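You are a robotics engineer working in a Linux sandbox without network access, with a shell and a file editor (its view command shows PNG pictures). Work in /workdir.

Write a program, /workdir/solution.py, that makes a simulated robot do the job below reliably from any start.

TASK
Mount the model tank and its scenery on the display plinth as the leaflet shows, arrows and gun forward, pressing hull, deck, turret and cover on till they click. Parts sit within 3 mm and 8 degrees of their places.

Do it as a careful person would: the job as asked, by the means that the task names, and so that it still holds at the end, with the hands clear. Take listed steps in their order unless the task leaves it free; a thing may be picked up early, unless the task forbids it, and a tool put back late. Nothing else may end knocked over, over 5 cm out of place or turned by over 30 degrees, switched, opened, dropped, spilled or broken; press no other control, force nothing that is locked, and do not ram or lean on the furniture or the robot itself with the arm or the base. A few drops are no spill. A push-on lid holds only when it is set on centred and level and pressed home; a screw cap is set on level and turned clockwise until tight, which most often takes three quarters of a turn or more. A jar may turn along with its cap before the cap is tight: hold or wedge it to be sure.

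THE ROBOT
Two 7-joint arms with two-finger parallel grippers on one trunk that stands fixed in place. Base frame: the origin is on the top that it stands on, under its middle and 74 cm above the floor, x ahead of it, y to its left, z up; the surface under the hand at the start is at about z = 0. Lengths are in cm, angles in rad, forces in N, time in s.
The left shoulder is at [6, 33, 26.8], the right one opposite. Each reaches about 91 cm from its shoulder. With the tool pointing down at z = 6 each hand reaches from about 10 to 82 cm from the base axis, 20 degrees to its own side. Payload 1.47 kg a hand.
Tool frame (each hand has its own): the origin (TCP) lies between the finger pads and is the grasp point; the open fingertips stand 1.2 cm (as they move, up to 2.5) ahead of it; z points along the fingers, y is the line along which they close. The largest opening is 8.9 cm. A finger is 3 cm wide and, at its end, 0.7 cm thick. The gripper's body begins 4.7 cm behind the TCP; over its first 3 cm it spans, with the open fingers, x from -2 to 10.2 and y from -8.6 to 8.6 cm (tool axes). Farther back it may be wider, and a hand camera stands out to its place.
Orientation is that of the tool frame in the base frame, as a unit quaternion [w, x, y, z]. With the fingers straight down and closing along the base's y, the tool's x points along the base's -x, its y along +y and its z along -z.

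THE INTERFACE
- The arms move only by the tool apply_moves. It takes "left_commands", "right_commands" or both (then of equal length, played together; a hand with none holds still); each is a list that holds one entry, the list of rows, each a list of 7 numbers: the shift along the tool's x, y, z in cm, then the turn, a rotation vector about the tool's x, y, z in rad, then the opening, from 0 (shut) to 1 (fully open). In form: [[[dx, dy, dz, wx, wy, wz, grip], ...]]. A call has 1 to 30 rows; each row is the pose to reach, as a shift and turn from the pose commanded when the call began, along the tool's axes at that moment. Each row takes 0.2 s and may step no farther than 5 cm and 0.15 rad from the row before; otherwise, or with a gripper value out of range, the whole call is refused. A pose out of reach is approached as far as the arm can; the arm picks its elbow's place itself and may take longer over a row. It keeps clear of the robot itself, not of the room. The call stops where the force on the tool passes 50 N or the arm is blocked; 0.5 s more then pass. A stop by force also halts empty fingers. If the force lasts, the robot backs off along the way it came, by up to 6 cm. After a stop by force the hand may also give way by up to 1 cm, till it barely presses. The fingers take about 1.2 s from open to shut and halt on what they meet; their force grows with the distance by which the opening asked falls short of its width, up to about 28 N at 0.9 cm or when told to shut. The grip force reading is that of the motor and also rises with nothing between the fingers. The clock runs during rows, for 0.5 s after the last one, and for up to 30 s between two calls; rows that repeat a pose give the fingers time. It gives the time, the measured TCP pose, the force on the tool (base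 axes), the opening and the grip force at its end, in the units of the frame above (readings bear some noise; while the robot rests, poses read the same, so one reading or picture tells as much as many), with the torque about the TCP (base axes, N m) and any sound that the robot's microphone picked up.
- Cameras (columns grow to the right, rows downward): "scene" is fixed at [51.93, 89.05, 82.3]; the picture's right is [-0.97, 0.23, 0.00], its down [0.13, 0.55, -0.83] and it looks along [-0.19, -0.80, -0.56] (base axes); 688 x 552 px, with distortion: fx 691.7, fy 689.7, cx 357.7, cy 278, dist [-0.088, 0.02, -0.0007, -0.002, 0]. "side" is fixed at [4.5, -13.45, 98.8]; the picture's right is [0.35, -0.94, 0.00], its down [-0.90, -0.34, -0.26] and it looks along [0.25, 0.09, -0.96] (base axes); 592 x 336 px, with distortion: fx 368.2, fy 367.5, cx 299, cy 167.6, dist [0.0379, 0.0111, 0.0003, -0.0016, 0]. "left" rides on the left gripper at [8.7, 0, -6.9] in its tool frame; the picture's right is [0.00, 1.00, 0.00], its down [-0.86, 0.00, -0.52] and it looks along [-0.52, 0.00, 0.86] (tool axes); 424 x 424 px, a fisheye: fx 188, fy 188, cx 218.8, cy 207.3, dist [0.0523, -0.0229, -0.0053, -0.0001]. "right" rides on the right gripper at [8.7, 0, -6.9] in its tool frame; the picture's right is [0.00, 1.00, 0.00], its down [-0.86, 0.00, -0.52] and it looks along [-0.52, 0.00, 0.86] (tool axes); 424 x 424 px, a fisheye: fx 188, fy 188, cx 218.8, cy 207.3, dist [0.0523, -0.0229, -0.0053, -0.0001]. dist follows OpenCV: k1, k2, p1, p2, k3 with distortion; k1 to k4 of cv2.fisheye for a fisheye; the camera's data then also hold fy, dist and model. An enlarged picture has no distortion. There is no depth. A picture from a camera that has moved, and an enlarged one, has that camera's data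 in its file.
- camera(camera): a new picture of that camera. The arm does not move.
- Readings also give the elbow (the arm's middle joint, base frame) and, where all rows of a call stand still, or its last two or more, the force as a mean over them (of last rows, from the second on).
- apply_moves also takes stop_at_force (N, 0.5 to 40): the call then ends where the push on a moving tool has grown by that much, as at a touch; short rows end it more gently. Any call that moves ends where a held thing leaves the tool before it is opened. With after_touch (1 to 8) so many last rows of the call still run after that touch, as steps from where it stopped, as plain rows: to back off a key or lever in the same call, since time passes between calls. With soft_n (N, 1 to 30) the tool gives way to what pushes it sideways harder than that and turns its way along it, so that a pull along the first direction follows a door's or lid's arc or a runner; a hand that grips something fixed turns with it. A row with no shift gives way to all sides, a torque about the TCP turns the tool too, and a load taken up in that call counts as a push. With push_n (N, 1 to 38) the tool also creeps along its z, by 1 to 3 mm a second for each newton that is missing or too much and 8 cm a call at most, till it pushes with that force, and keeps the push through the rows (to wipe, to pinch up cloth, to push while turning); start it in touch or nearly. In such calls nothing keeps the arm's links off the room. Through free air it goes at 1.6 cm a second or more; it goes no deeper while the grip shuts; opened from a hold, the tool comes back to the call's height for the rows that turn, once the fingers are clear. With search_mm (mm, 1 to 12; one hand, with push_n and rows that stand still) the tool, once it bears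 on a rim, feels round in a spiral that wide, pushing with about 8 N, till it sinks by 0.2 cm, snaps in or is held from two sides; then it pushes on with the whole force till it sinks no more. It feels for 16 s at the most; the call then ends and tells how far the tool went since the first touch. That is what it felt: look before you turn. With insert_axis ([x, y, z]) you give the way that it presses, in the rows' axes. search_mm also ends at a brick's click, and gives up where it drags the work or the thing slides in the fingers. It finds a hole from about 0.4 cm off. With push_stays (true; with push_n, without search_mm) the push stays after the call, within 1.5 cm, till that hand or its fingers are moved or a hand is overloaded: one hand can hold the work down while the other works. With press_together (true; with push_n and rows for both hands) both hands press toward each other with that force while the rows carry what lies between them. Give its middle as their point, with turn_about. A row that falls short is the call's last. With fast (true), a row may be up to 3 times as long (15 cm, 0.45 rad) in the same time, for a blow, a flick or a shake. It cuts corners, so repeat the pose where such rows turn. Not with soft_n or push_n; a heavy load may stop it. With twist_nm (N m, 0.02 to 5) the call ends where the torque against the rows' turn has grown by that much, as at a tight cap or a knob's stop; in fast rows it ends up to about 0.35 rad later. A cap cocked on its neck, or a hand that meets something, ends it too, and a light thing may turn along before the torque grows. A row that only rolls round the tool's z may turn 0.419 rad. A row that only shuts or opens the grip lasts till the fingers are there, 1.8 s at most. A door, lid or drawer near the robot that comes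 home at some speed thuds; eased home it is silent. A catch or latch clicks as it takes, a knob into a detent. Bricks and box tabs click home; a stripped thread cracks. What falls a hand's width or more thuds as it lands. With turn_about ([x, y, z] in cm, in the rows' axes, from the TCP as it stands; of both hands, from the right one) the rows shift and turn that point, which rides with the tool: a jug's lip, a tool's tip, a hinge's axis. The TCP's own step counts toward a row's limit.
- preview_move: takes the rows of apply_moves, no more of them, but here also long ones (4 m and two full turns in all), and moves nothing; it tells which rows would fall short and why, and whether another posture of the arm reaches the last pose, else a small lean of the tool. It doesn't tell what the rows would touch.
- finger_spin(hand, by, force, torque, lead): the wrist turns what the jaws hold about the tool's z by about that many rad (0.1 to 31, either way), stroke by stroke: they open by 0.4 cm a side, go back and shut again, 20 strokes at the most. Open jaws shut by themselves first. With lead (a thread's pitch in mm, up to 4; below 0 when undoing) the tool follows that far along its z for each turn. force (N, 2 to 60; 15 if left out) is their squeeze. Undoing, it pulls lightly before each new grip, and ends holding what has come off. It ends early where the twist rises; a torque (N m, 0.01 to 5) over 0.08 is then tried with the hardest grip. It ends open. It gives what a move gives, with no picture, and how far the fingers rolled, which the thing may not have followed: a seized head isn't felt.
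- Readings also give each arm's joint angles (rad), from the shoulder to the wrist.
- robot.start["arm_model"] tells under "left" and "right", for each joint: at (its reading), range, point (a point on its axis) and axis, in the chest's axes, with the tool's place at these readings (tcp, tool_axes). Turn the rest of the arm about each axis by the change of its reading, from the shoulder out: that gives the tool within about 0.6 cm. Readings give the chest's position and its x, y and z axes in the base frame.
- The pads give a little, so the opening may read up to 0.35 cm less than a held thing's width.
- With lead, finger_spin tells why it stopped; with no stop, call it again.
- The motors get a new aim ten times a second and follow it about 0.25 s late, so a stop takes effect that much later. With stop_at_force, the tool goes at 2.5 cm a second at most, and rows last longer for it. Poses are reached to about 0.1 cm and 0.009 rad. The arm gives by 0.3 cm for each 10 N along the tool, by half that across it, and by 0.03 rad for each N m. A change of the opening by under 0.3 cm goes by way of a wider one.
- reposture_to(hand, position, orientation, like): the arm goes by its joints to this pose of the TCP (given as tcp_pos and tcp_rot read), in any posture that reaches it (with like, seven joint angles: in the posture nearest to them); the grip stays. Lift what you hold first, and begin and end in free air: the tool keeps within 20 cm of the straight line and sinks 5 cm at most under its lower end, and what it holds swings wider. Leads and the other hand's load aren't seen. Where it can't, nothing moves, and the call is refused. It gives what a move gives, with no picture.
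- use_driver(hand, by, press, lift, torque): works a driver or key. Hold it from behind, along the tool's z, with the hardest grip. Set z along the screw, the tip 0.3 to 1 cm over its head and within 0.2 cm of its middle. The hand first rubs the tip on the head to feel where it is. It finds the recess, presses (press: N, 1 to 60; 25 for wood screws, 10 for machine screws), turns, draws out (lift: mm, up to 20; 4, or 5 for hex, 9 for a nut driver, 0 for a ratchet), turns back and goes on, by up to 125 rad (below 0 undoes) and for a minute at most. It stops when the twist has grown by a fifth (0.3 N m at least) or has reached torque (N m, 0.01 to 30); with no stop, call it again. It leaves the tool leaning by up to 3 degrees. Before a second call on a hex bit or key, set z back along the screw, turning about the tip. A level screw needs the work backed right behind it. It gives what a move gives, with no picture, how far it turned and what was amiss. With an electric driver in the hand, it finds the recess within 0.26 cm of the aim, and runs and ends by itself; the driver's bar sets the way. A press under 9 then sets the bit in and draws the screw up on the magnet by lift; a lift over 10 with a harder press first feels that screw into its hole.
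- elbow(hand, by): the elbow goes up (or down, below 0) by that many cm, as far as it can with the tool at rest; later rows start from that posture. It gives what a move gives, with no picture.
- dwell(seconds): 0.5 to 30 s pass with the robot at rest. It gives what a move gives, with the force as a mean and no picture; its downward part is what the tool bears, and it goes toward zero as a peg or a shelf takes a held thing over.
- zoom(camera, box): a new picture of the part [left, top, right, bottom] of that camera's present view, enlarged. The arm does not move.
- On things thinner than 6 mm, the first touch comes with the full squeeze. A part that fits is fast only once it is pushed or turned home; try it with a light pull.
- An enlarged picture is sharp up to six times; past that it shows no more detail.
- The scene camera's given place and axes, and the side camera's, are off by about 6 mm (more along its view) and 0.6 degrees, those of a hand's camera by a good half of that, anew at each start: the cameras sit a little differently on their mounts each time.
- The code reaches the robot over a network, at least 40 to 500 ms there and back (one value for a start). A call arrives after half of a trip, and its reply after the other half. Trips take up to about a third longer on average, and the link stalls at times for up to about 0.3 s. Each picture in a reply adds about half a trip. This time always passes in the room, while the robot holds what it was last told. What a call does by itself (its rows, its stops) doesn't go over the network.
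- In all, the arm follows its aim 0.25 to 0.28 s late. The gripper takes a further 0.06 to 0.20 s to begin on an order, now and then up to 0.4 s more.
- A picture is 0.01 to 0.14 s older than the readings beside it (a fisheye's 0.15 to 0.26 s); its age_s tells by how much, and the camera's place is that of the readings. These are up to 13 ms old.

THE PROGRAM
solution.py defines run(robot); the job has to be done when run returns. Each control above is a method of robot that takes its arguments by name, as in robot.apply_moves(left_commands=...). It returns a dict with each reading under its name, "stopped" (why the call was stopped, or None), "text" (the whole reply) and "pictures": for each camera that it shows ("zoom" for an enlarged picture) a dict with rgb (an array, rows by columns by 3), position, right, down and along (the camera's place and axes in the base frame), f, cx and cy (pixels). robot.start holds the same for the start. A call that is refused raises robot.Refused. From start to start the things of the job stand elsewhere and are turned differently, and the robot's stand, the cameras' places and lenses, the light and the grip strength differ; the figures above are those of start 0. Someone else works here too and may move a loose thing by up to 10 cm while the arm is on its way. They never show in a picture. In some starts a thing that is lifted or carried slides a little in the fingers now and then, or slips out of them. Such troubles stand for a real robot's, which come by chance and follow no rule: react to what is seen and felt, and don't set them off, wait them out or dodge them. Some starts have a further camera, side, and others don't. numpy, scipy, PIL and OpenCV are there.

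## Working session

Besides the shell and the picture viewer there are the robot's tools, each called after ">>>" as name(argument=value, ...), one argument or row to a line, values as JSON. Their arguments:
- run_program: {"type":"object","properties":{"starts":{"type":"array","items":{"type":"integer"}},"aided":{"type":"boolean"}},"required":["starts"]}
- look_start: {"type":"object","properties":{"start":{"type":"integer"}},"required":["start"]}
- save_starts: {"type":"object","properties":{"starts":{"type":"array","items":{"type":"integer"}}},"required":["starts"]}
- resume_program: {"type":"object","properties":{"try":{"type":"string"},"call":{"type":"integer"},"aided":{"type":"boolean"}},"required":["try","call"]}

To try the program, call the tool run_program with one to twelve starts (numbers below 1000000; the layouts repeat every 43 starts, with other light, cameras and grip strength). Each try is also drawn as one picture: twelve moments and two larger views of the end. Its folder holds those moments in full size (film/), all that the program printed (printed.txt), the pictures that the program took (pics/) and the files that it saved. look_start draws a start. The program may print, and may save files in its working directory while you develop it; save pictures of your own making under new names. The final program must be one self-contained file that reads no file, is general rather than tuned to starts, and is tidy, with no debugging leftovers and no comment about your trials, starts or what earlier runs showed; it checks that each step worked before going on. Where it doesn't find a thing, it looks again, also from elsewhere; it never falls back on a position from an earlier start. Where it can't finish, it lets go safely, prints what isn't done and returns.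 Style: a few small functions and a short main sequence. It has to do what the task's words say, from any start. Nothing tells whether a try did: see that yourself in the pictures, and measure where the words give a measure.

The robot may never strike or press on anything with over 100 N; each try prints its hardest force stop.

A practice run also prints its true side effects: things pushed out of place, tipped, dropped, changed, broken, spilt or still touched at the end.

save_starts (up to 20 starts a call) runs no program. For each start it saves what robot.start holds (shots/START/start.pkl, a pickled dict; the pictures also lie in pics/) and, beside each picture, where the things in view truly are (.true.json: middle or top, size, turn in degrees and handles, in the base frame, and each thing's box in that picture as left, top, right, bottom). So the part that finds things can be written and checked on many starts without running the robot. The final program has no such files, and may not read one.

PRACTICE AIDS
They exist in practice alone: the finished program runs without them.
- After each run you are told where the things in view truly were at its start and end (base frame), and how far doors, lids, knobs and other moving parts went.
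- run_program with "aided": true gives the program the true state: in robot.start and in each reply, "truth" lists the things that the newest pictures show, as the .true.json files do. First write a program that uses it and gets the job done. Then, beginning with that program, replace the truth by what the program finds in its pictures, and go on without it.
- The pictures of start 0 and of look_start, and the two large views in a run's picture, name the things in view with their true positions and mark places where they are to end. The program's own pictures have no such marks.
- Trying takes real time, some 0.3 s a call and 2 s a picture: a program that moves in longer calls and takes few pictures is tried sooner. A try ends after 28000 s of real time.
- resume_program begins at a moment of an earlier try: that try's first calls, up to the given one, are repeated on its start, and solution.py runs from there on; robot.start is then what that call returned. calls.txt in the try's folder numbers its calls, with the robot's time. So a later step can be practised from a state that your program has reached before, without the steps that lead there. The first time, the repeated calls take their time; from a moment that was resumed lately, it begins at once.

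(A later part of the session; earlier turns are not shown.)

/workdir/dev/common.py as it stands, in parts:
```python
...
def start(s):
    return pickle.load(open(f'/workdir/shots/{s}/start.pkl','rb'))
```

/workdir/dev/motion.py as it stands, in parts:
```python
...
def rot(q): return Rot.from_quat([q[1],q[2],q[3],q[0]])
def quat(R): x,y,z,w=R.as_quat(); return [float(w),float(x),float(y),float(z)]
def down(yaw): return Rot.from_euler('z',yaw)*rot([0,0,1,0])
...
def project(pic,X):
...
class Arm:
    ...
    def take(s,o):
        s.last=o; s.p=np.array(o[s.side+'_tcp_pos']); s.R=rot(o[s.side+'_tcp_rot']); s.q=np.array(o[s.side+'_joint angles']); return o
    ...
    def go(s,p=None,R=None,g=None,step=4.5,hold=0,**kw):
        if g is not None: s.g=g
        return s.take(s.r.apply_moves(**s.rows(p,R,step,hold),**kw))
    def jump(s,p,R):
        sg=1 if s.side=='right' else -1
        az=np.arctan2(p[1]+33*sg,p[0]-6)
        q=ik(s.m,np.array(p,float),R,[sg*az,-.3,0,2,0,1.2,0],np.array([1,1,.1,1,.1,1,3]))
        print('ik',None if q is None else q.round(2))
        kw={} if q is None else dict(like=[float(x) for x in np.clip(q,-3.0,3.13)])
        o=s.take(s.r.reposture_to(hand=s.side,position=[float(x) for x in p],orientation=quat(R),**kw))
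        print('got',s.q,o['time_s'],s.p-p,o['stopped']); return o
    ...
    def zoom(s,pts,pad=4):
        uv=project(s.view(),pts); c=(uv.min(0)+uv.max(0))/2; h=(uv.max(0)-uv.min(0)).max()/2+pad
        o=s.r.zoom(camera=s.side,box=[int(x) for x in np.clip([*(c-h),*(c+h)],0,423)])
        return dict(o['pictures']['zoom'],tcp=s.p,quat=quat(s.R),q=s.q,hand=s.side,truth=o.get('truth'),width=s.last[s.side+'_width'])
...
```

View /workdir/dev/t.png

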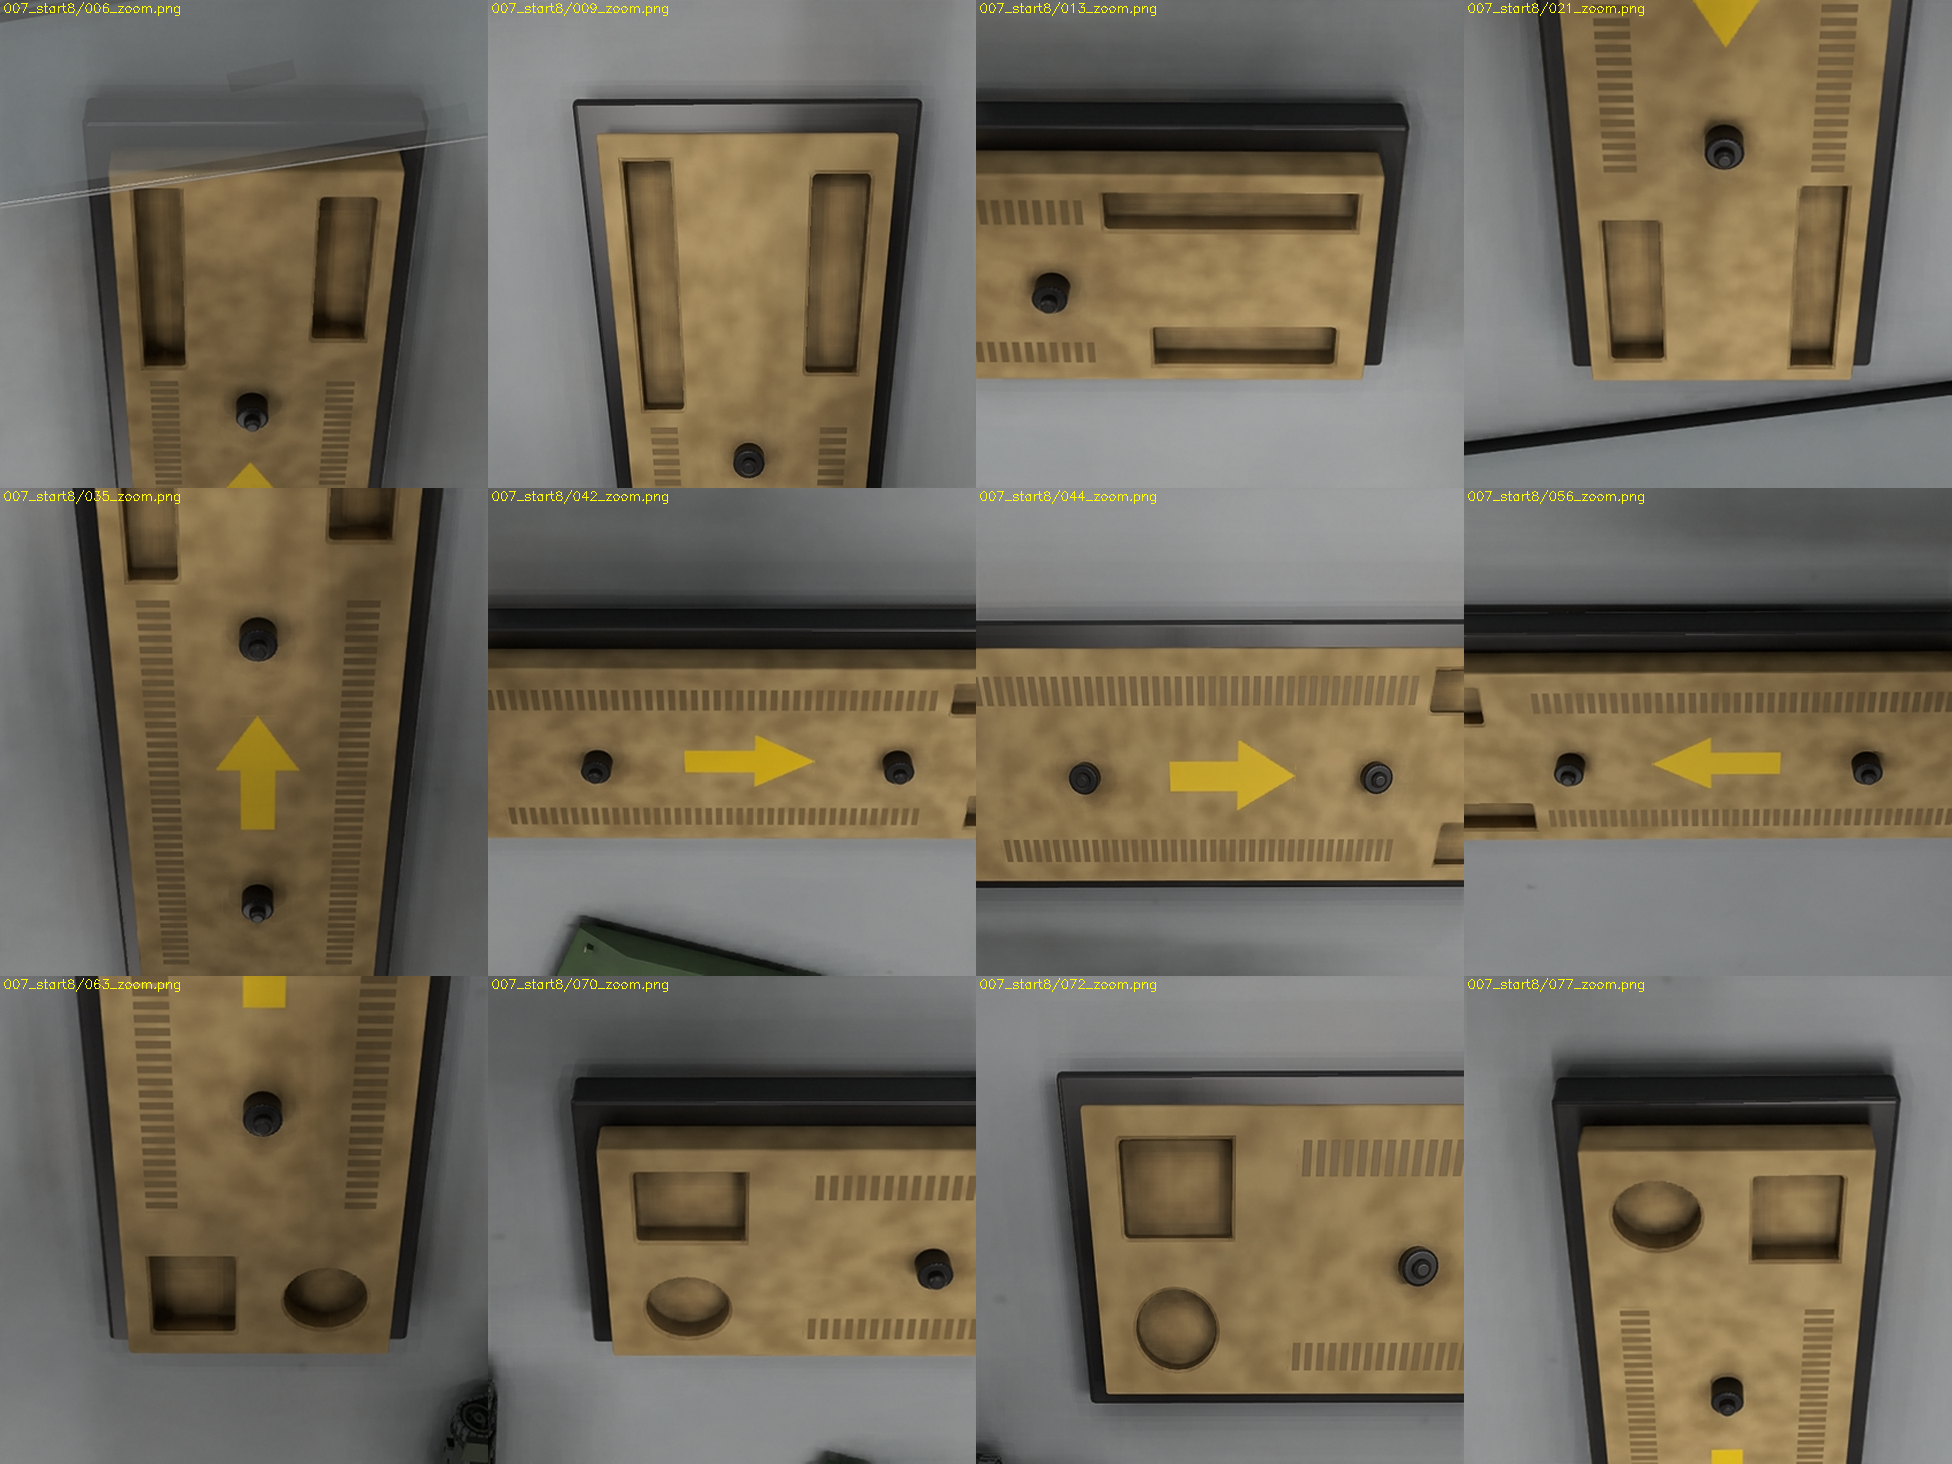

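View /workdir/dev/t2.png

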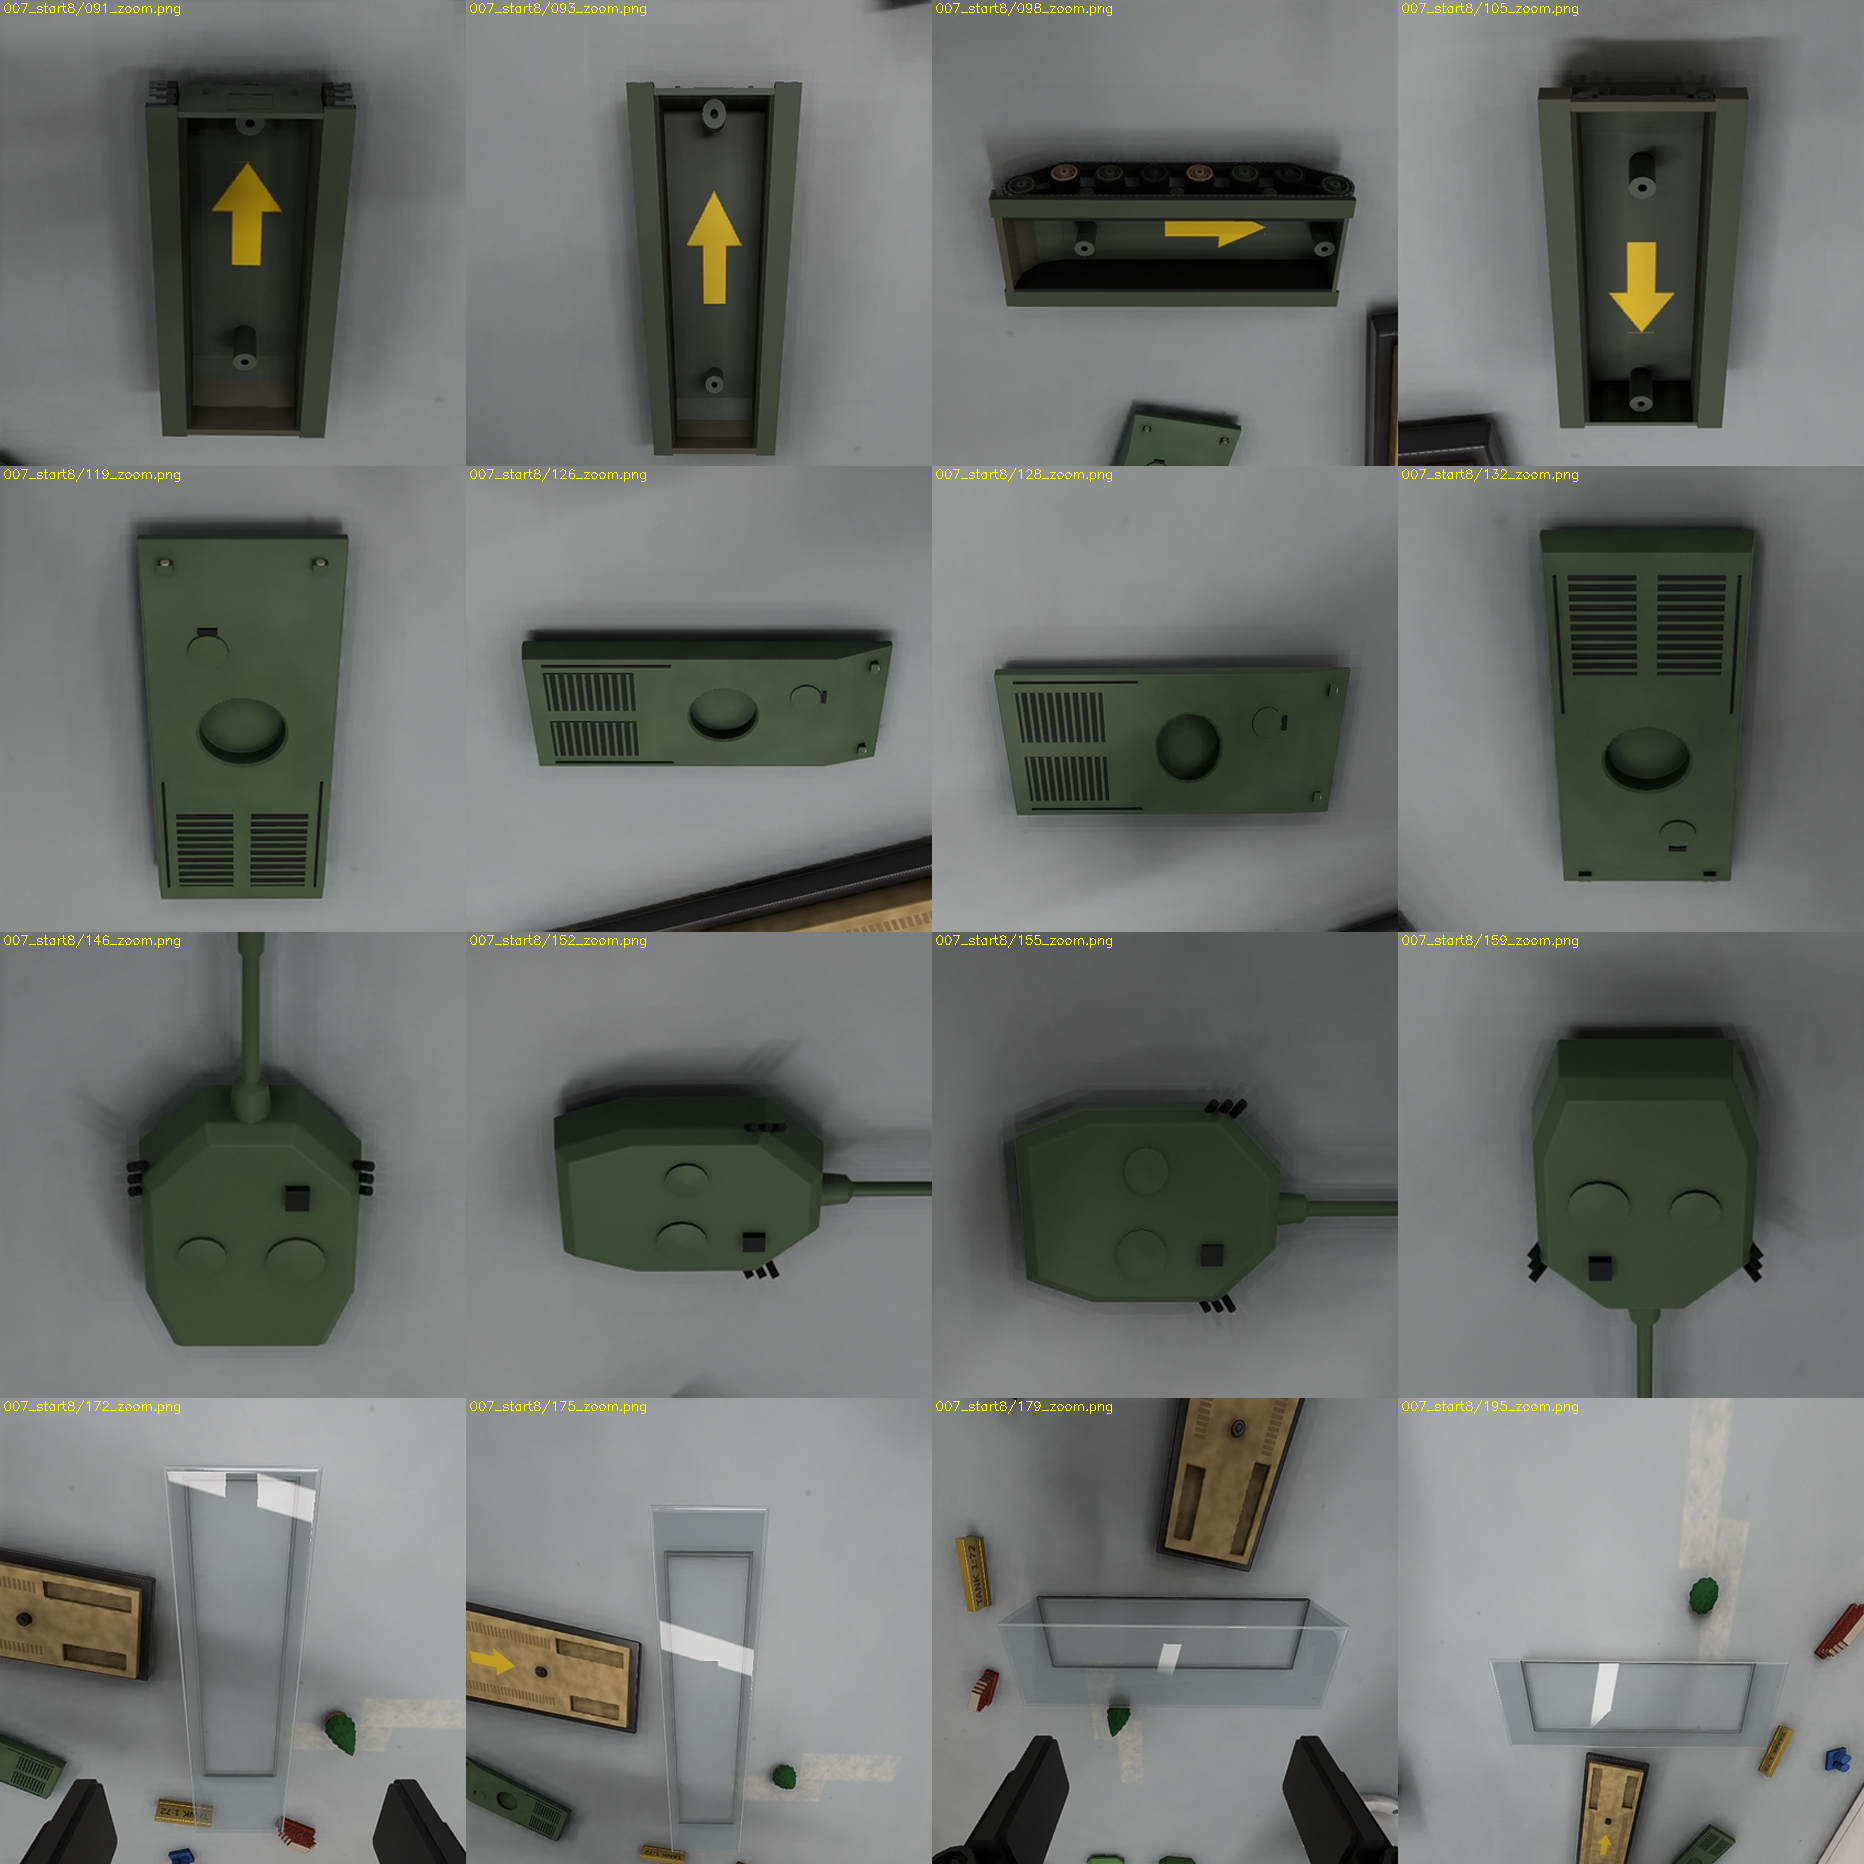

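```bash
cd /workdir; cat > dev/ba.py <<'EOF'
import sys; sys.path.insert(0,'/workdir/dev')
from motion import *
from scipy.ndimage import map_coordinates, gaussian_filter1d
from scipy.optimize import least_squares
def box(x0,x1,y0,y1,z0,z1): return np.array([[x,y,z] for x in(x0,x1) for y in (y0,y1) for z in (z0,z1)],float)
def cbox(l,w,z0,z1,x=0,y=0): return box(x-l/2,x+l/2,y-w/2,y+w/2,z0,z1)
def ring(x,y,r,z,n=24): a=np.arange(n)*2*np.pi/n; return np.c_[x+r*np.cos(a),y+r*np.sin(a),np.full(n,z)]
def cyl(x,y,r,z0,z1,r1=None): return np.r_[ring(x,y,r,z0),ring(x,y,r if r1 is None else r1,z1)]
def feats(rgb):
    l=np.log(cv2.GaussianBlur(rgb.astype(np.float32),(0,0),0.7)+8)
    return np.dstack([l.mean(2),l[...,0]-l[...,1],(l[...,0]+l[...,1])/2-l[...,2]])
def corrected(pic,c):
    A=np.array([pic['right'],pic['down'],pic['along']])
    B=cv2.Rodrigues(np.array(c[3:6],float))[0].T@A
    return dict(pic,position=pic['position']+np.array(c[:3])@A,right=B[0],down=B[1],along=B[2],f=pic['f']*(1+(c[6] if len(c)>6 else 0)))
def samples(pic,pieces,occ=(),gap=4):
    H,W=pic['rgb'].shape[:2]
    uv=[project(pic,p).astype(np.float32) for p in list(pieces)+list(occ)]
    hull=[cv2.convexHull(u,returnPoints=False).ravel() for u in uv]
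    out=[]; base=0
    for k,p in enumerate(pieces):
        h=hull[k]
        for i,j in zip(h,np.roll(h,-1)):
            d=uv[k][j]-uv[k][i]; L=np.hypot(*d)
            if L<1: continue
            n=np.array([d[1],-d[0]])/L; m=int(min(400,max(1,L/gap)))
            for t in (np.arange(m)+.5)/m:
                q=uv[k][i]+t*d
                if not(6<q[0]<W-6 and 6<q[1]<H-6): continue
                qq=q+1.5*n
                if any(cv2.pointPolygonTest(uv[o][hull[o]],(float(qq[0]),float(qq[1])),False)>0 for o in range(len(uv)) if o!=k): continue
                out.append((base+i,base+j,t,*q,*n))
        base+=len(p)
    return np.array(out).reshape(-1,7)
def measure(F,S,rng):
    s=np.arange(-rng-3,rng+3.1,.5)
    P=S[:,None,3:5]+s[None,:,None]*S[:,None,5:7]
    if F.ndim==2:
        v=map_coordinates(F,[P[...,1],P[...,0]],order=1,mode='nearest'); g=-gaussian_filter1d(v,2,axis=1,order=1)
    else:
        g=np.sqrt(sum(gaussian_filter1d(map_coordinates(F[...,c],[P[...,1],P[...,0]],order=1,mode='nearest'),2,axis=1,order=1)**2 for c in range(F.shape[2])))
    k=np.clip((g*np.exp(-.5*(s/rng)**2)*(np.abs(s)<=rng)).argmax(1),1,len(s)-2); r=np.arange(len(k))
    a,b,c=g[r,k-1],g[r,k],g[r,k+1]
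    off=s[k]+.5*np.clip(.5*(a-c)/np.minimum(a-2*b+c,-1e-9),-1,1)
    return S[:,3:5]+off[:,None]*S[:,5:7],(b>a)&(b>c)&(b>0.25*np.median(b))
def solve(par,free,build,rngs=(12,8,5,3,3),prior={},show=None,cols=4,verbose=True):
    """build(par)-> list of (pic, F, pieces, occluders)"""
    for rng in rngs:
        obs=[]
        for pic,F,pieces,occ in build(par):
            S=samples(pic,pieces,occ)
            if len(S): T,ok=measure(F,S,rng); obs.append((S[ok],T[ok]))
            else: obs.append((S,np.zeros((0,2))))
        def res(x,split=False):
            p=dict(par,**dict(zip(free,x))); r=[]
            for (pic,F,pieces,occ),(S,T) in zip(build(p),obs):
                V=np.vstack(pieces); X=V[S[:,0].astype(int)]*(1-S[:,2:3])+V[S[:,1].astype(int)]*S[:,2:3]
                r.append(((project(pic,X)-T)*S[:,5:7]).sum(1) if len(S) else np.zeros(0))
            if split: return r
            return np.concatenate(r+[[ (p[k]-m)/s for k,(m,s) in prior.items()],(x-x0)*3])
        x0=np.array([par[k] for k in free],float)
        o=least_squares(res,x0,loss='cauchy',f_scale=max(.7,rng/4),max_nfev=15,x_scale='jac')
        par=dict(par,**dict(zip(free,o.x)))
    r=res(o.x,True)
    if verbose:
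        print('median |res| px',np.median(np.abs(np.concatenate(r))).round(3),[round(float(np.median(np.abs(x))),2) for x in r if len(x)])
        print({k:round(float(par[k]),4) for k in free})
    if show:
        ims={}
        for (pic,F,pieces,occ),(S,T) in zip(build(par),obs):
            im=ims.setdefault(id(pic['rgb']),cv2.resize(np.clip(pic['rgb'][...,::-1]*1.3,0,255).astype(np.uint8),None,fx=2,fy=2))
            for q in samples(pic,pieces,occ)[:,3:5]: cv2.circle(im,(int(q[0]*2+1),int(q[1]*2+1)),1,(255,0,255),-1)
        ims=list(ims.values())
        while len(ims)%cols: ims.append(ims[0]*0)
        im=np.vstack([np.hstack(ims[i:i+cols]) for i in range(0,len(ims),cols)])
        sc=min(1,1900/im.shape[1]); cv2.imwrite(show,cv2.resize(im,None,fx=sc,fy=sc,interpolation=cv2.INTER_AREA))
    return par
def place(pieces,x,y,yaw,z=0,rx=0,ry=0):
    R=Rot.from_euler('z',yaw).as_matrix()@Rot.from_rotvec([rx,ry,0]).as_matrix()
    return [p@R.T+[x,y,z] for p in pieces]
CAM=['c0','c1','c2','c3','c4','c5']
EOF
cat > dev/ba1.py <<'EOF'
from ba import *
pics=[p for p in pickle.load(open('/workdir/runs/007_start8/close8.pkl','rb')) if p['name'] in('pf','pm','pr')][1:]
for p in pics: r=cv2.GaussianBlur(p['rgb'].astype(np.float32),(0,0),.7); p['F']=(r[...,0]+r[...,1])/2-r[...,2]
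def build(p):
    out=[]
    sand=place([cbox(p['L'],p['W'],p['z0'],p['z1'])],p['x'],p['y'],p['yaw'])
    z=p['za']
    arrow=place([box(p['a1'],p['a2'],-p['aw'],p['aw'],z,z),np.array([[p['a0'],0,z],[p['a1'],p['ah'],z],[p['a1'],-p['ah'],z]])],p['x'],p['y'],p['yaw'])
    for pic in pics:
        c=corrected(pic,[p[k] for k in CAM+['c6']])
        out.append((c,pic['F'],sand,()))
        if p['use']: out.append((c,pic['F'],arrow,()))
    return out
par=dict(x=27.2,y=-6.6,yaw=np.radians(-97),L=19.3,W=5.3,z0=1,z1=1.8,za=1.8,a0=-1.8,a1=-.5,a2=1.2,aw=.35,ah=.85,use=0,c6=0,**{k:0 for k in CAM})
par=solve(par,['x','y','yaw','L','W','z0','z1']+CAM,build,(16,10,5,3))
par['use']=1
par=solve(par,['a0','a1','a2','aw','ah'],build,(20,12,5))
fr=['x','y','yaw','L','W','z0','z1','za','a0','a1','a2','aw','ah']+CAM
par=solve(par,fr,build,(4,3),show='/workdir/dev/t.png',cols=6)
pickle.dump(par,open('/workdir/dev/par8.pkl','wb'))
solve(par,fr+['c6'],build,(3,))
# same with poses taken from the TCP reading
mp=np.mean([rot(p['quat']).inv().apply(p['position']-p['tcp']) for p in pics],0); ma=np.mean([rot(p['quat']).inv().apply([p['right'],p['down'],p['along']]) for p in pics],0)
print(mp,ma)
for p in pics:
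    R=rot(p['quat']); p['position']=p['tcp']+R.apply(mp); p['right'],p['down'],p['along']=R.apply(ma)
solve(par,fr,build,(8,6,5))
EOF
cd dev; time python3 ba1.py
```

```text
median |res| px 0.289 [0.37, 0.38, 0.51, 0.3, 0.32, 0.15, 0.33, 0.18, 0.27, 1.05, 0.47, 0.14, 0.18, 0.29, 0.35, 0.4, 1.24, 0.37, 0.32, 0.16, 0.21, 0.2, 0.07]
{'x': 27.2496, 'y': -6.5554, 'yaw': -1.6918, 'L': 19.3017, 'W': 5.2952, 'z0': -0.4206, 'z1': 0.2603, 'c0': -0.1545, 'c1': -0.896, 'c2': 1.4387, 'c3': 0.007, 'c4': -0.0015, 'c5': 0.0006}
median |res| px 0.395 [0.37, 0.46, 0.5, 0.48, 1.24, 0.36, 1.07, 0.39, 0.21, 1.77, 0.35, 1.34, 1.2, 2.3, 0.47, 1.8, 0.17, 1.1, 0.19, 0.8, 0.44, 2.36, 0.32, 1.93, 0.45, 1.21, 1.69, 0.38, 0.29, 0.23, 0.22, 0.2, 2.0]
{'a0': -1.6101, 'a1': -0.4681, 'a2': 1.2578, 'aw': 0.3042, 'ah': 0.7664}
median |res| px 0.293 [0.41, 0.41, 0.43, 0.37, 0.7, 0.19, 0.73, 0.4, 0.14, 1.07, 0.29, 0.14, 1.05, 1.03, 0.47, 1.09, 0.14, 0.95, 0.22, 0.62, 0.2, 1.22, 0.36, 0.7, 0.36, 1.16, 1.17, 0.52, 0.21, 0.23, 0.19, 0.14, 0.14]
{'x': 27.248, 'y': -6.5579, 'yaw': -1.6918, 'L': 19.3146, 'W': 5.3064, 'z0': 0.0493, 'z1': 0.7065, 'za': 2.2624, 'a0': -1.6068, 'a1': -0.4679, 'a2': 1.2522, 'aw': 0.2998, 'ah': 0.7855, 'c0': -0.1685, 'c1': -0.6467, 'c2': 1.0297, 'c3': 0.0075, 'c4': -0.0006, 'c5': 0.001}
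median |res| px 0.262 [0.4, 0.36, 0.44, 0.4, 0.85, 0.18, 0.15, 0.39, 0.15, 0.78, 0.38, 0.52, 1.06, 0.85, 0.43, 1.08, 0.12, 0.52, 0.22, 0.66, 0.16, 1.25, 0.36, 0.68, 0.35, 1.94, 1.25, 0.38, 0.19, 0.25, 0.2, 0.14, 0.17]
{'x': 27.2477, 'y': -6.5584, 'yaw': -1.6918, 'L': 19.3119, 'W': 5.3045, 'z0': 0.1976, 'z1': 0.8553, 'za': 2.3977, 'a0': -1.6159, 'a1': -0.4676, 'a2': 1.2527, 'aw': 0.2923, 'ah': 0.7895, 'c0': -0.1598, 'c1': -0.5839, 'c2': 0.8792, 'c3': 0.0067, 'c4': -0.0011, 'c5': 0.0006, 'c6': 0.002}
[ 8.67303811e+00 -1.21376178e-03 -6.91687735e+00] [[ 7.71788094e-04  9.99998834e-01  1.95799686e-04]
 [-8.55706791e-01  7.53127967e-04 -5.17488252e-01]
 [-5.17507419e-01  2.24030099e-04  8.55683664e-01]]
median |res| px 0.559 [0.15, 1.27, 0.28, 0.61, 1.8, 0.24, 0.74, 0.18, 0.42, 0.97, 0.67, 1.02, 0.68, 1.93, 1.35, 2.22, 0.23, 1.39, 0.18, 1.01, 1.14, 2.03, 0.77, 1.85, 2.78, 0.94, 3.33, 0.52, 0.31, 0.18, 0.63, 1.13, 0.53]
{'x': 27.189, 'y': -6.6118, 'yaw': -1.6922, 'L': 19.2667, 'W': 5.2745, 'z0': 0.9794, 'z1': 1.7159, 'za': 3.1531, 'a0': -1.6612, 'a1': -0.5395, 'a2': 1.2046, 'aw': 0.2997, 'ah': 0.7301, 'c0': -0.1702, 'c1': -0.1583, 'c2': 0.2434, 'c3': 0.0075, 'c4': -0.0001, 'c5': -0.0006}
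real	0m4.630s
user	0m7.006s
sys	0m0.382s
```

```bash
cd /workdir/dev; python3 - <<'EOF'
s=open('ba.py').read()
s=s.replace("position=pic['position']+np.array(c[:3])@A","position=pic['position']+np.array(c[:3])@MOUNT.T@A").replace("def corrected","MOUNT=np.array([[0,1,0],[-.8557,0,-.5175],[-.5175,0,.8557]])\ndef corrected")
open('ba.py','w').write(s)
s=open('ba1.py').read()
s=s.replace("+CAM,build","+C5,build").replace("'ah']+CAM","'ah']+C5").replace("def build","C5=['c0','c1','c3','c4','c5']\ndef build")
s=s.replace("        if p['use']:","        if p['use']==2: out.append((c,pic['G'],place([cbox(p['BL'],p['BW'],p['zb'],p['z0'])],p['x'],p['y'],p['yaw']),sand))\n        if p['use']:")
s=s.replace("-r[...,2]\n","-r[...,2]; p['G']=-r.mean(2)\n")
s=s.replace("solve(par,fr+['c6'],build,(3,))","solve(par,fr+['c6'],build,(3,))\nsolve(dict(par,use=2,BL=20.4,BW=6.4,zb=0),fr+['BL','BW','zb'],build,(8,5,3))")
open('ba1.py','w').write(s)
EOF
time python3 ba1.py
```

```text
median |res| px 0.277 [0.38, 0.59, 0.26, 0.36, 0.15, 0.57, 0.48, 0.13, 0.26, 1.08, 0.45, 0.15, 0.18, 0.18, 0.5, 0.2, 1.62, 0.52, 0.3, 0.32, 0.22, 0.11, 0.05]
{'x': 27.2466, 'y': -6.5611, 'yaw': -1.6917, 'L': 19.3059, 'W': 5.3027, 'z0': 1.2719, 'z1': 1.9351, 'c0': 0.0212, 'c1': -0.149, 'c3': 0.0073, 'c4': -0.0017, 'c5': 0.0002}
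median |res| px 0.367 [0.34, 0.61, 0.33, 0.52, 2.39, 0.19, 0.64, 0.5, 0.16, 0.24, 0.37, 0.86, 1.18, 0.54, 0.45, 0.54, 0.18, 0.23, 0.2, 0.44, 0.23, 0.61, 0.5, 1.89, 0.3, 0.82, 1.61, 0.56, 0.3, 0.37, 0.22, 0.21, 0.13, 2.07]
{'a0': -1.6723, 'a1': -0.2447, 'a2': 1.4087, 'aw': 0.3484, 'ah': 0.8028}
median |res| px 0.267 [0.35, 0.45, 0.27, 0.44, 1.22, 0.14, 0.47, 0.36, 0.14, 0.14, 0.38, 0.28, 1.09, 0.86, 0.44, 0.3, 0.13, 0.15, 0.24, 0.28, 0.1, 0.42, 0.54, 0.74, 0.23, 0.61, 1.27, 0.56, 0.25, 0.38, 0.4, 0.23, 0.17, 0.1]
{'x': 27.2464, 'y': -6.5616, 'yaw': -1.6918, 'L': 19.3125, 'W': 5.3079, 'z0': 1.2702, 'z1': 1.9215, 'za': 1.9635, 'a0': -1.6057, 'a1': -0.2285, 'a2': 1.3941, 'aw': 0.3394, 'ah': 0.8031, 'c0': 0.0215, 'c1': -0.1628, 'c3': 0.0074, 'c4': -0.0009, 'c5': 0.0006}
median |res| px 0.276 [0.37, 0.49, 0.32, 0.43, 1.18, 0.17, 0.47, 0.55, 0.13, 0.23, 0.39, 0.23, 1.14, 0.72, 0.4, 0.46, 0.14, 0.13, 0.23, 0.22, 0.1, 0.94, 0.46, 0.33, 0.26, 0.48, 1.25, 0.62, 0.17, 0.37, 0.4, 0.21, 0.16, 0.11]
{'x': 27.2459, 'y': -6.5621, 'yaw': -1.6918, 'L': 19.3082, 'W': 5.3051, 'z0': 1.2446, 'z1': 1.8965, 'za': 1.9737, 'a0': -1.5937, 'a1': -0.2305, 'a2': 1.3855, 'aw': 0.3383, 'ah': 0.8012, 'c0': 0.0641, 'c1': -0.1648, 'c3': 0.0059, 'c4': -0.0008, 'c5': 0.0007, 'c6': 0.0034}
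median |res| px 0.34 [0.08, 0.36, 0.66, 0.68, 0.6, 0.32, 0.31, 0.32, 0.15, 0.22, 0.88, 0.35, 0.26, 0.42, 0.49, 0.22, 0.24, 0.26, 0.17, 0.13, 0.26, 0.74, 1.82, 1.31, 0.17, 0.55, 0.12, 0.36, 0.22, 0.2, 0.25, 0.57, 0.29, 0.16, 0.85, 0.34, 0.5, 0.47, 1.15, 0.24, 0.37, 0.69, 0.81, 1.7, 0.53, 0.73, 0.14, 0.21, 0.33, 0.36, 0.54, 0.29, 0.34, 0.2, 0.3, 0.16, 1.15]
{'x': 27.2457, 'y': -6.556, 'yaw': -1.6917, 'L': 19.2434, 'W': 5.2449, 'z0': 1.2989, 'z1': 2.1058, 'za': 2.1015, 'a0': -1.6107, 'a1': -0.2302, 'a2': 1.3862, 'aw': 0.339, 'ah': 0.8207, 'c0': 0.0247, 'c1': -0.1763, 'c3': 0.0046, 'c4': 0.0001, 'c5': 0.001, 'BL': 20.2883, 'BW': 6.2851, 'zb': 0.0684}
[ 8.67303811e+00 -1.21376178e-03 -6.91687735e+00] [[ 7.71788094e-04  9.99998834e-01  1.95799686e-04]
 [-8.55706791e-01  7.53127967e-04 -5.17488252e-01]
 [-5.17507419e-01  2.24030099e-04  8.55683664e-01]]
median |res| px 0.533 [0.12, 1.24, 0.24, 0.62, 1.05, 0.15, 0.66, 0.12, 0.39, 0.56, 0.62, 0.64, 0.63, 0.92, 1.38, 1.21, 0.2, 0.25, 0.11, 0.15, 1.06, 0.77, 0.77, 1.29, 2.71, 0.38, 1.57, 0.49, 0.36, 0.16, 0.65, 0.61, 1.11, 0.55]
{'x': 27.189, 'y': -6.6105, 'yaw': -1.6922, 'L': 19.2649, 'W': 5.2741, 'z0': 1.2712, 'z1': 2.0067, 'za': 2.0404, 'a0': -1.6295, 'a1': -0.2173, 'a2': 1.3834, 'aw': 0.339, 'ah': 0.8055, 'c0': 0.0094, 'c1': -0.1762, 'c3': 0.0076, 'c4': 0.0002, 'c5': -0.0006}
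real	0m6.721s
user	0m10.147s
sys	0m0.326s
```

```bash
cd /workdir/dev; cat >> ba.py <<'EOF'
def ortho(pic,pose,o,u,v,w,h,s=150,gain=1.4,grid=True):
    """picture on the plane o + a*u + b*v in the part's frame; a in w=(a0,a1), b in h"""
    a,b=np.meshgrid(np.arange(w[0],w[1],1/s),np.arange(h[1],h[0],-1/s))
    X=np.array(o)+a.reshape(-1,1)*np.array(u)+b.reshape(-1,1)*np.array(v)
    uv=project(pic,place([X],*pose)[0]).reshape(*a.shape,2).astype(np.float32)
    im=np.clip(cv2.remap(pic['rgb'][...,::-1].astype(np.float32),uv,None,cv2.INTER_CUBIC)*gain,0,255).astype(np.uint8)
    if grid:
        for t in np.arange(np.ceil(w[0]*2)/2,w[1],.5):
            for r in np.arange(np.ceil(h[0]*2)/2,h[1],.5):
                cv2.drawMarker(im,(int(round((t-w[0])*s)),int(round((h[1]-r)*s))),(255,255,0),cv2.MARKER_CROSS,7 if t%1==0 and r%1==0 else 3)
            if t%1==0: cv2.putText(im,'%g'%t,(int((t-w[0])*s)-6,12),0,.45,(0,255,255))
        for r in np.arange(np.ceil(h[0]),h[1]): cv2.putText(im,'%g'%r,(2,int((h[1]-r)*s)+4),0,.45,(0,255,255))
    return im
EOF
cat > o1.py <<'EOF'
from ba import *
par=pickle.load(open('par8.pkl','rb'))
pics=[corrected(p,[par[k] for k in CAM]) for p in pickle.load(open('/workdir/runs/007_start8/close8.pkl','rb'))]
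pose=(par['x'],par['y'],par['yaw'])
f=lambda i,w,z=1.92: ortho(pics[i],pose,(0,0,z),(1,0,0),(0,1,0),w,(-3,3),s=120)
cv2.imwrite('t.png',np.vstack([np.hstack([f(3,(-10,-2)),f(19,(2,10))]),np.hstack([f(7,(-10,-2)),f(11,(-4,4),2.25)])]))
EOF
python3 o1.py
```

```text
(no output)
```

View /workdir/dev/t.png

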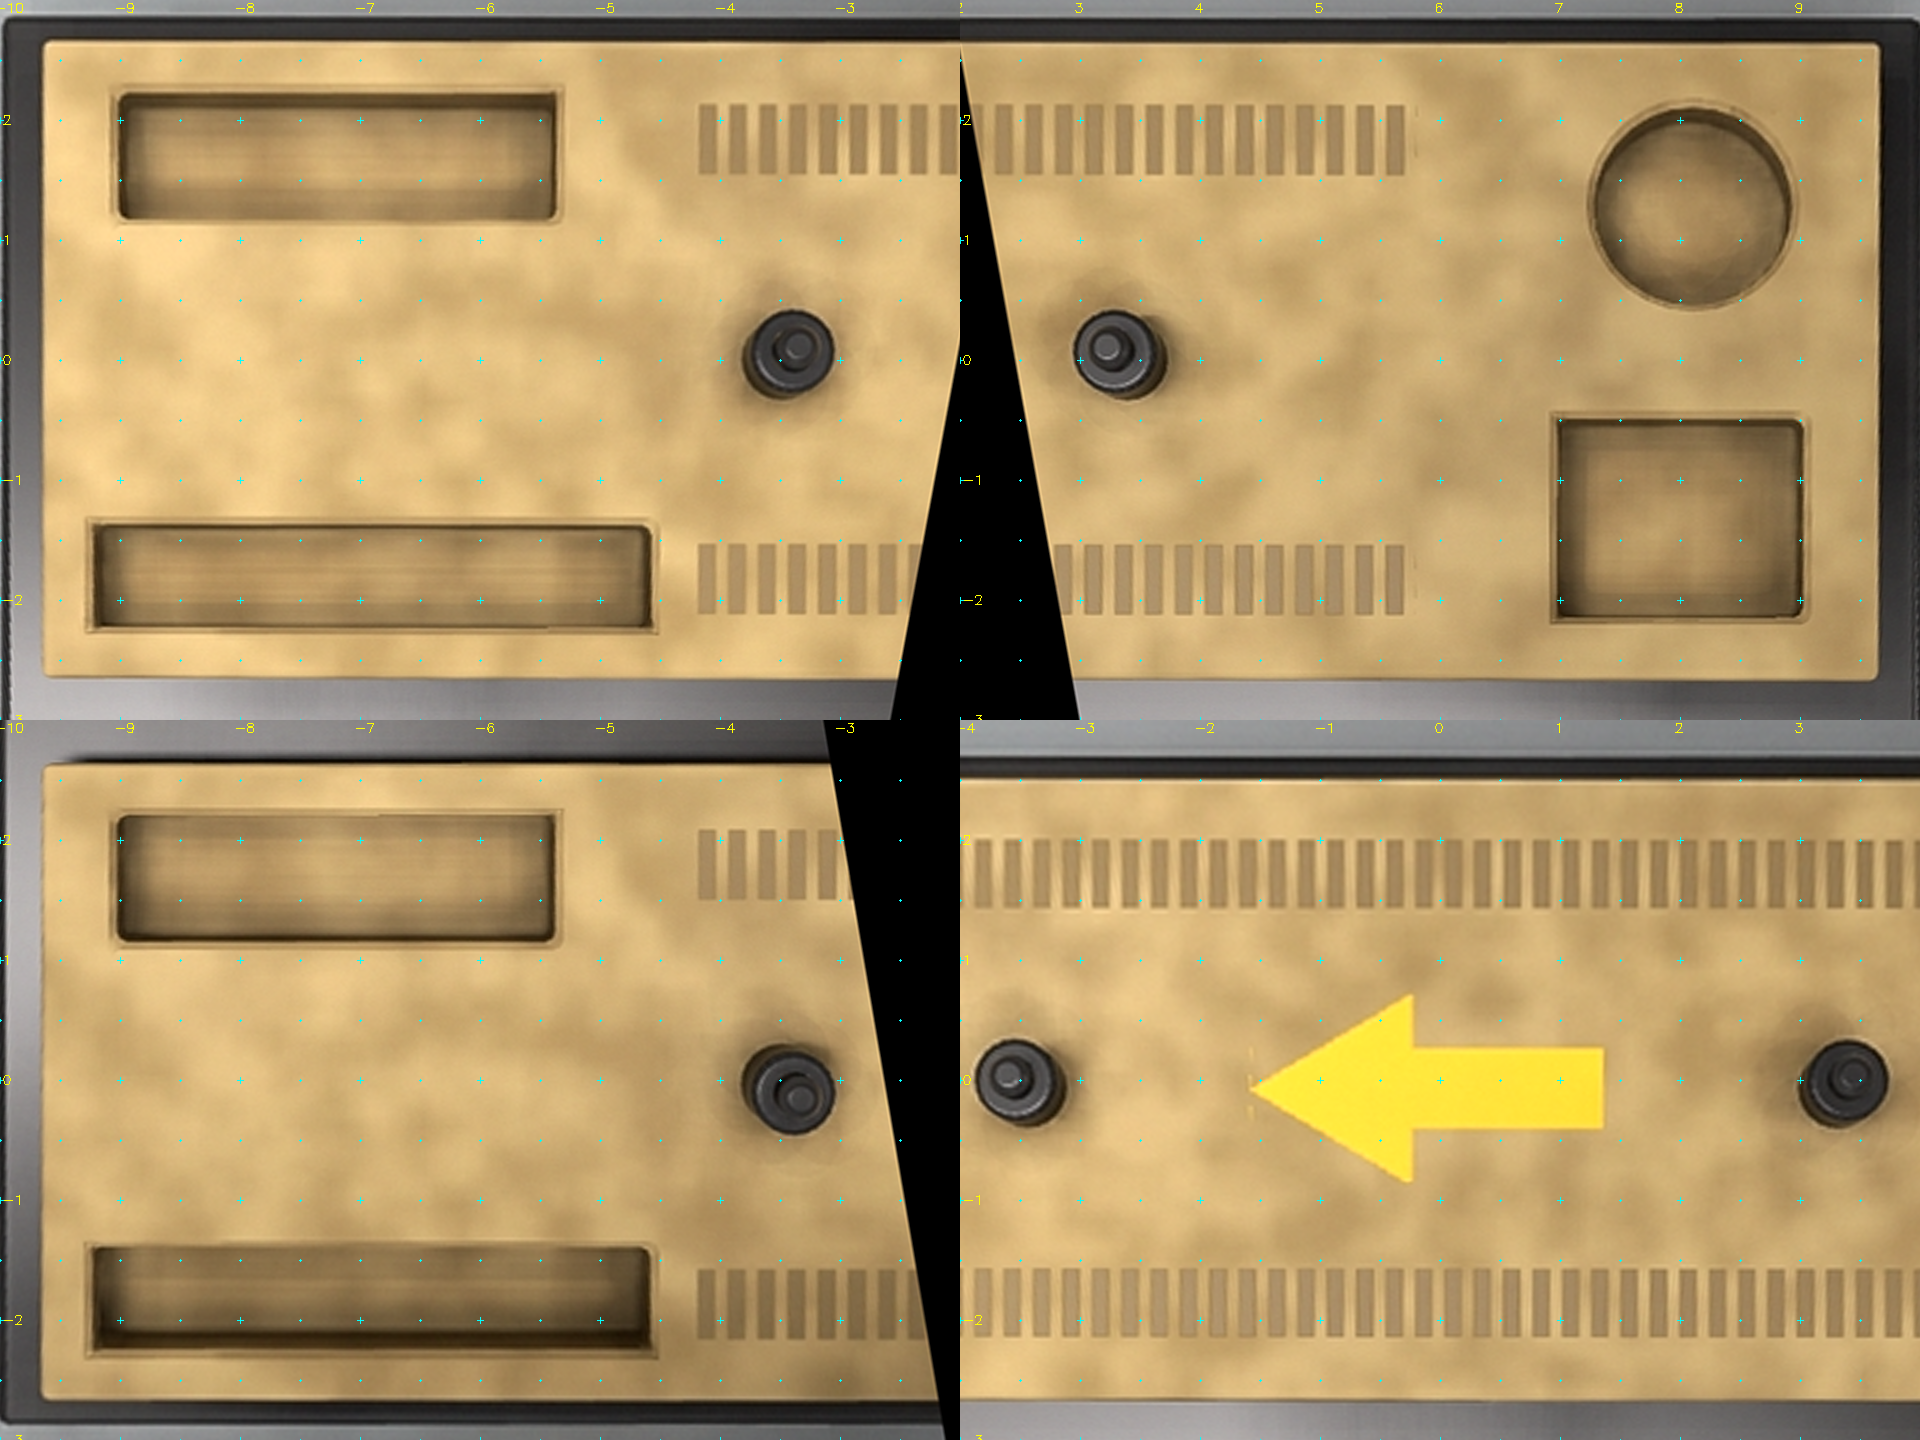

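```bash
cd /workdir; (cat dev/motion.py; cat <<'EOF'
def tip(w): return -3.004+np.sqrt(30.25-(w/2-.9)**2)
def run(robot):
    L=Arm(robot,'left'); R=Arm(robot,'right')
    T={t['name']:t for t in robot.start['truth']}
    RL=Rot.from_matrix(np.array([[0,0,-1],[1,0,0],[0,-1,0]]).T)
    L.take(robot.reposture_to(hand='left',position=[38,8,25],orientation=quat(RL))); print(L.q,L.p)
    pics=[]
    for g in (.8,.6,.4,.2,.1,0):
        o=R.go(g=g); print(g,o['right_width'],o['right_finger_force'],o['time_s'])
    R.jump([30,-36,12],down(np.pi))
    for g in (0,.46,1):
        R.go([30,-36,3.2],down(np.pi),g=g,hold=6)
        o=R.go([30,-36,.8],step=.1,stop_at_force=4); print(o['text'] if g==0 else '',R.p,o['right_force'],o['right_width'],tip(o['right_width']),robot.camera(camera='right')['pictures']['right']['position'])
        R.go([30,-36,3.5])
    R.go([30,-36,12])
    for n,dx,zt,w in [('tracked lower hull',0,.6,4.1),('model deck',0,.3,4.1),('model turret',2.8,.35,3.2),('miniature fir tree',0,.6,2),('name plate',0,.7,.5),('clear display cover',0,3,5.8)]:
        th=T[n]; yaw=np.radians(th['yaw']); c=np.array([*th['centre'][:2],0])+dx*np.array([np.cos(yaw),np.sin(yaw),0])
        if np.cos(yaw)>0: yaw+=np.pi
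        R.jump(c+[0,0,14],down(yaw)); R.go(g=min(1,(w+1.6)/8.9))
        g=c+[0,0,zt+tip(w)]
        R.go(g,down(yaw),step=2,hold=1); R.go(g,down(yaw))
        o=R.go(g=0); print(n,o['right_width'],o['right_finger_force'],o['right_force'],R.p-g)
        R.go(c+[0,0,14],step=2)
        pics.append(dict(robot.camera(camera='right')['pictures']['right'],name=n))
        for y,z in ((np.pi,30),(np.pi,19),(np.pi*1.5,19)):
            R.jump([38,-8,z],down(y))
            pics.append(dict(L.zoom(R.p+np.array([[-1,0,-.3],[1,0,-.3]])*(max(th['size'][0]/2+dx,3) if y<4 else 3.5),6),name=n,rp=R.p,rq=quat(R.R)))
            print([t for t in pics[-1]['truth'] if t['name']==n],R.p)
        R.jump(c+[0,0,14],down(yaw)); R.go(g+[0,0,.05],down(yaw),step=2,hold=1); R.go(g=min(1,(w+1.6)/8.9)); R.go(c+[0,0,14])
    pickle.dump(pics,open('under8.pkl','wb'))
EOF
) > solution.py
```

```text
(no output)
```

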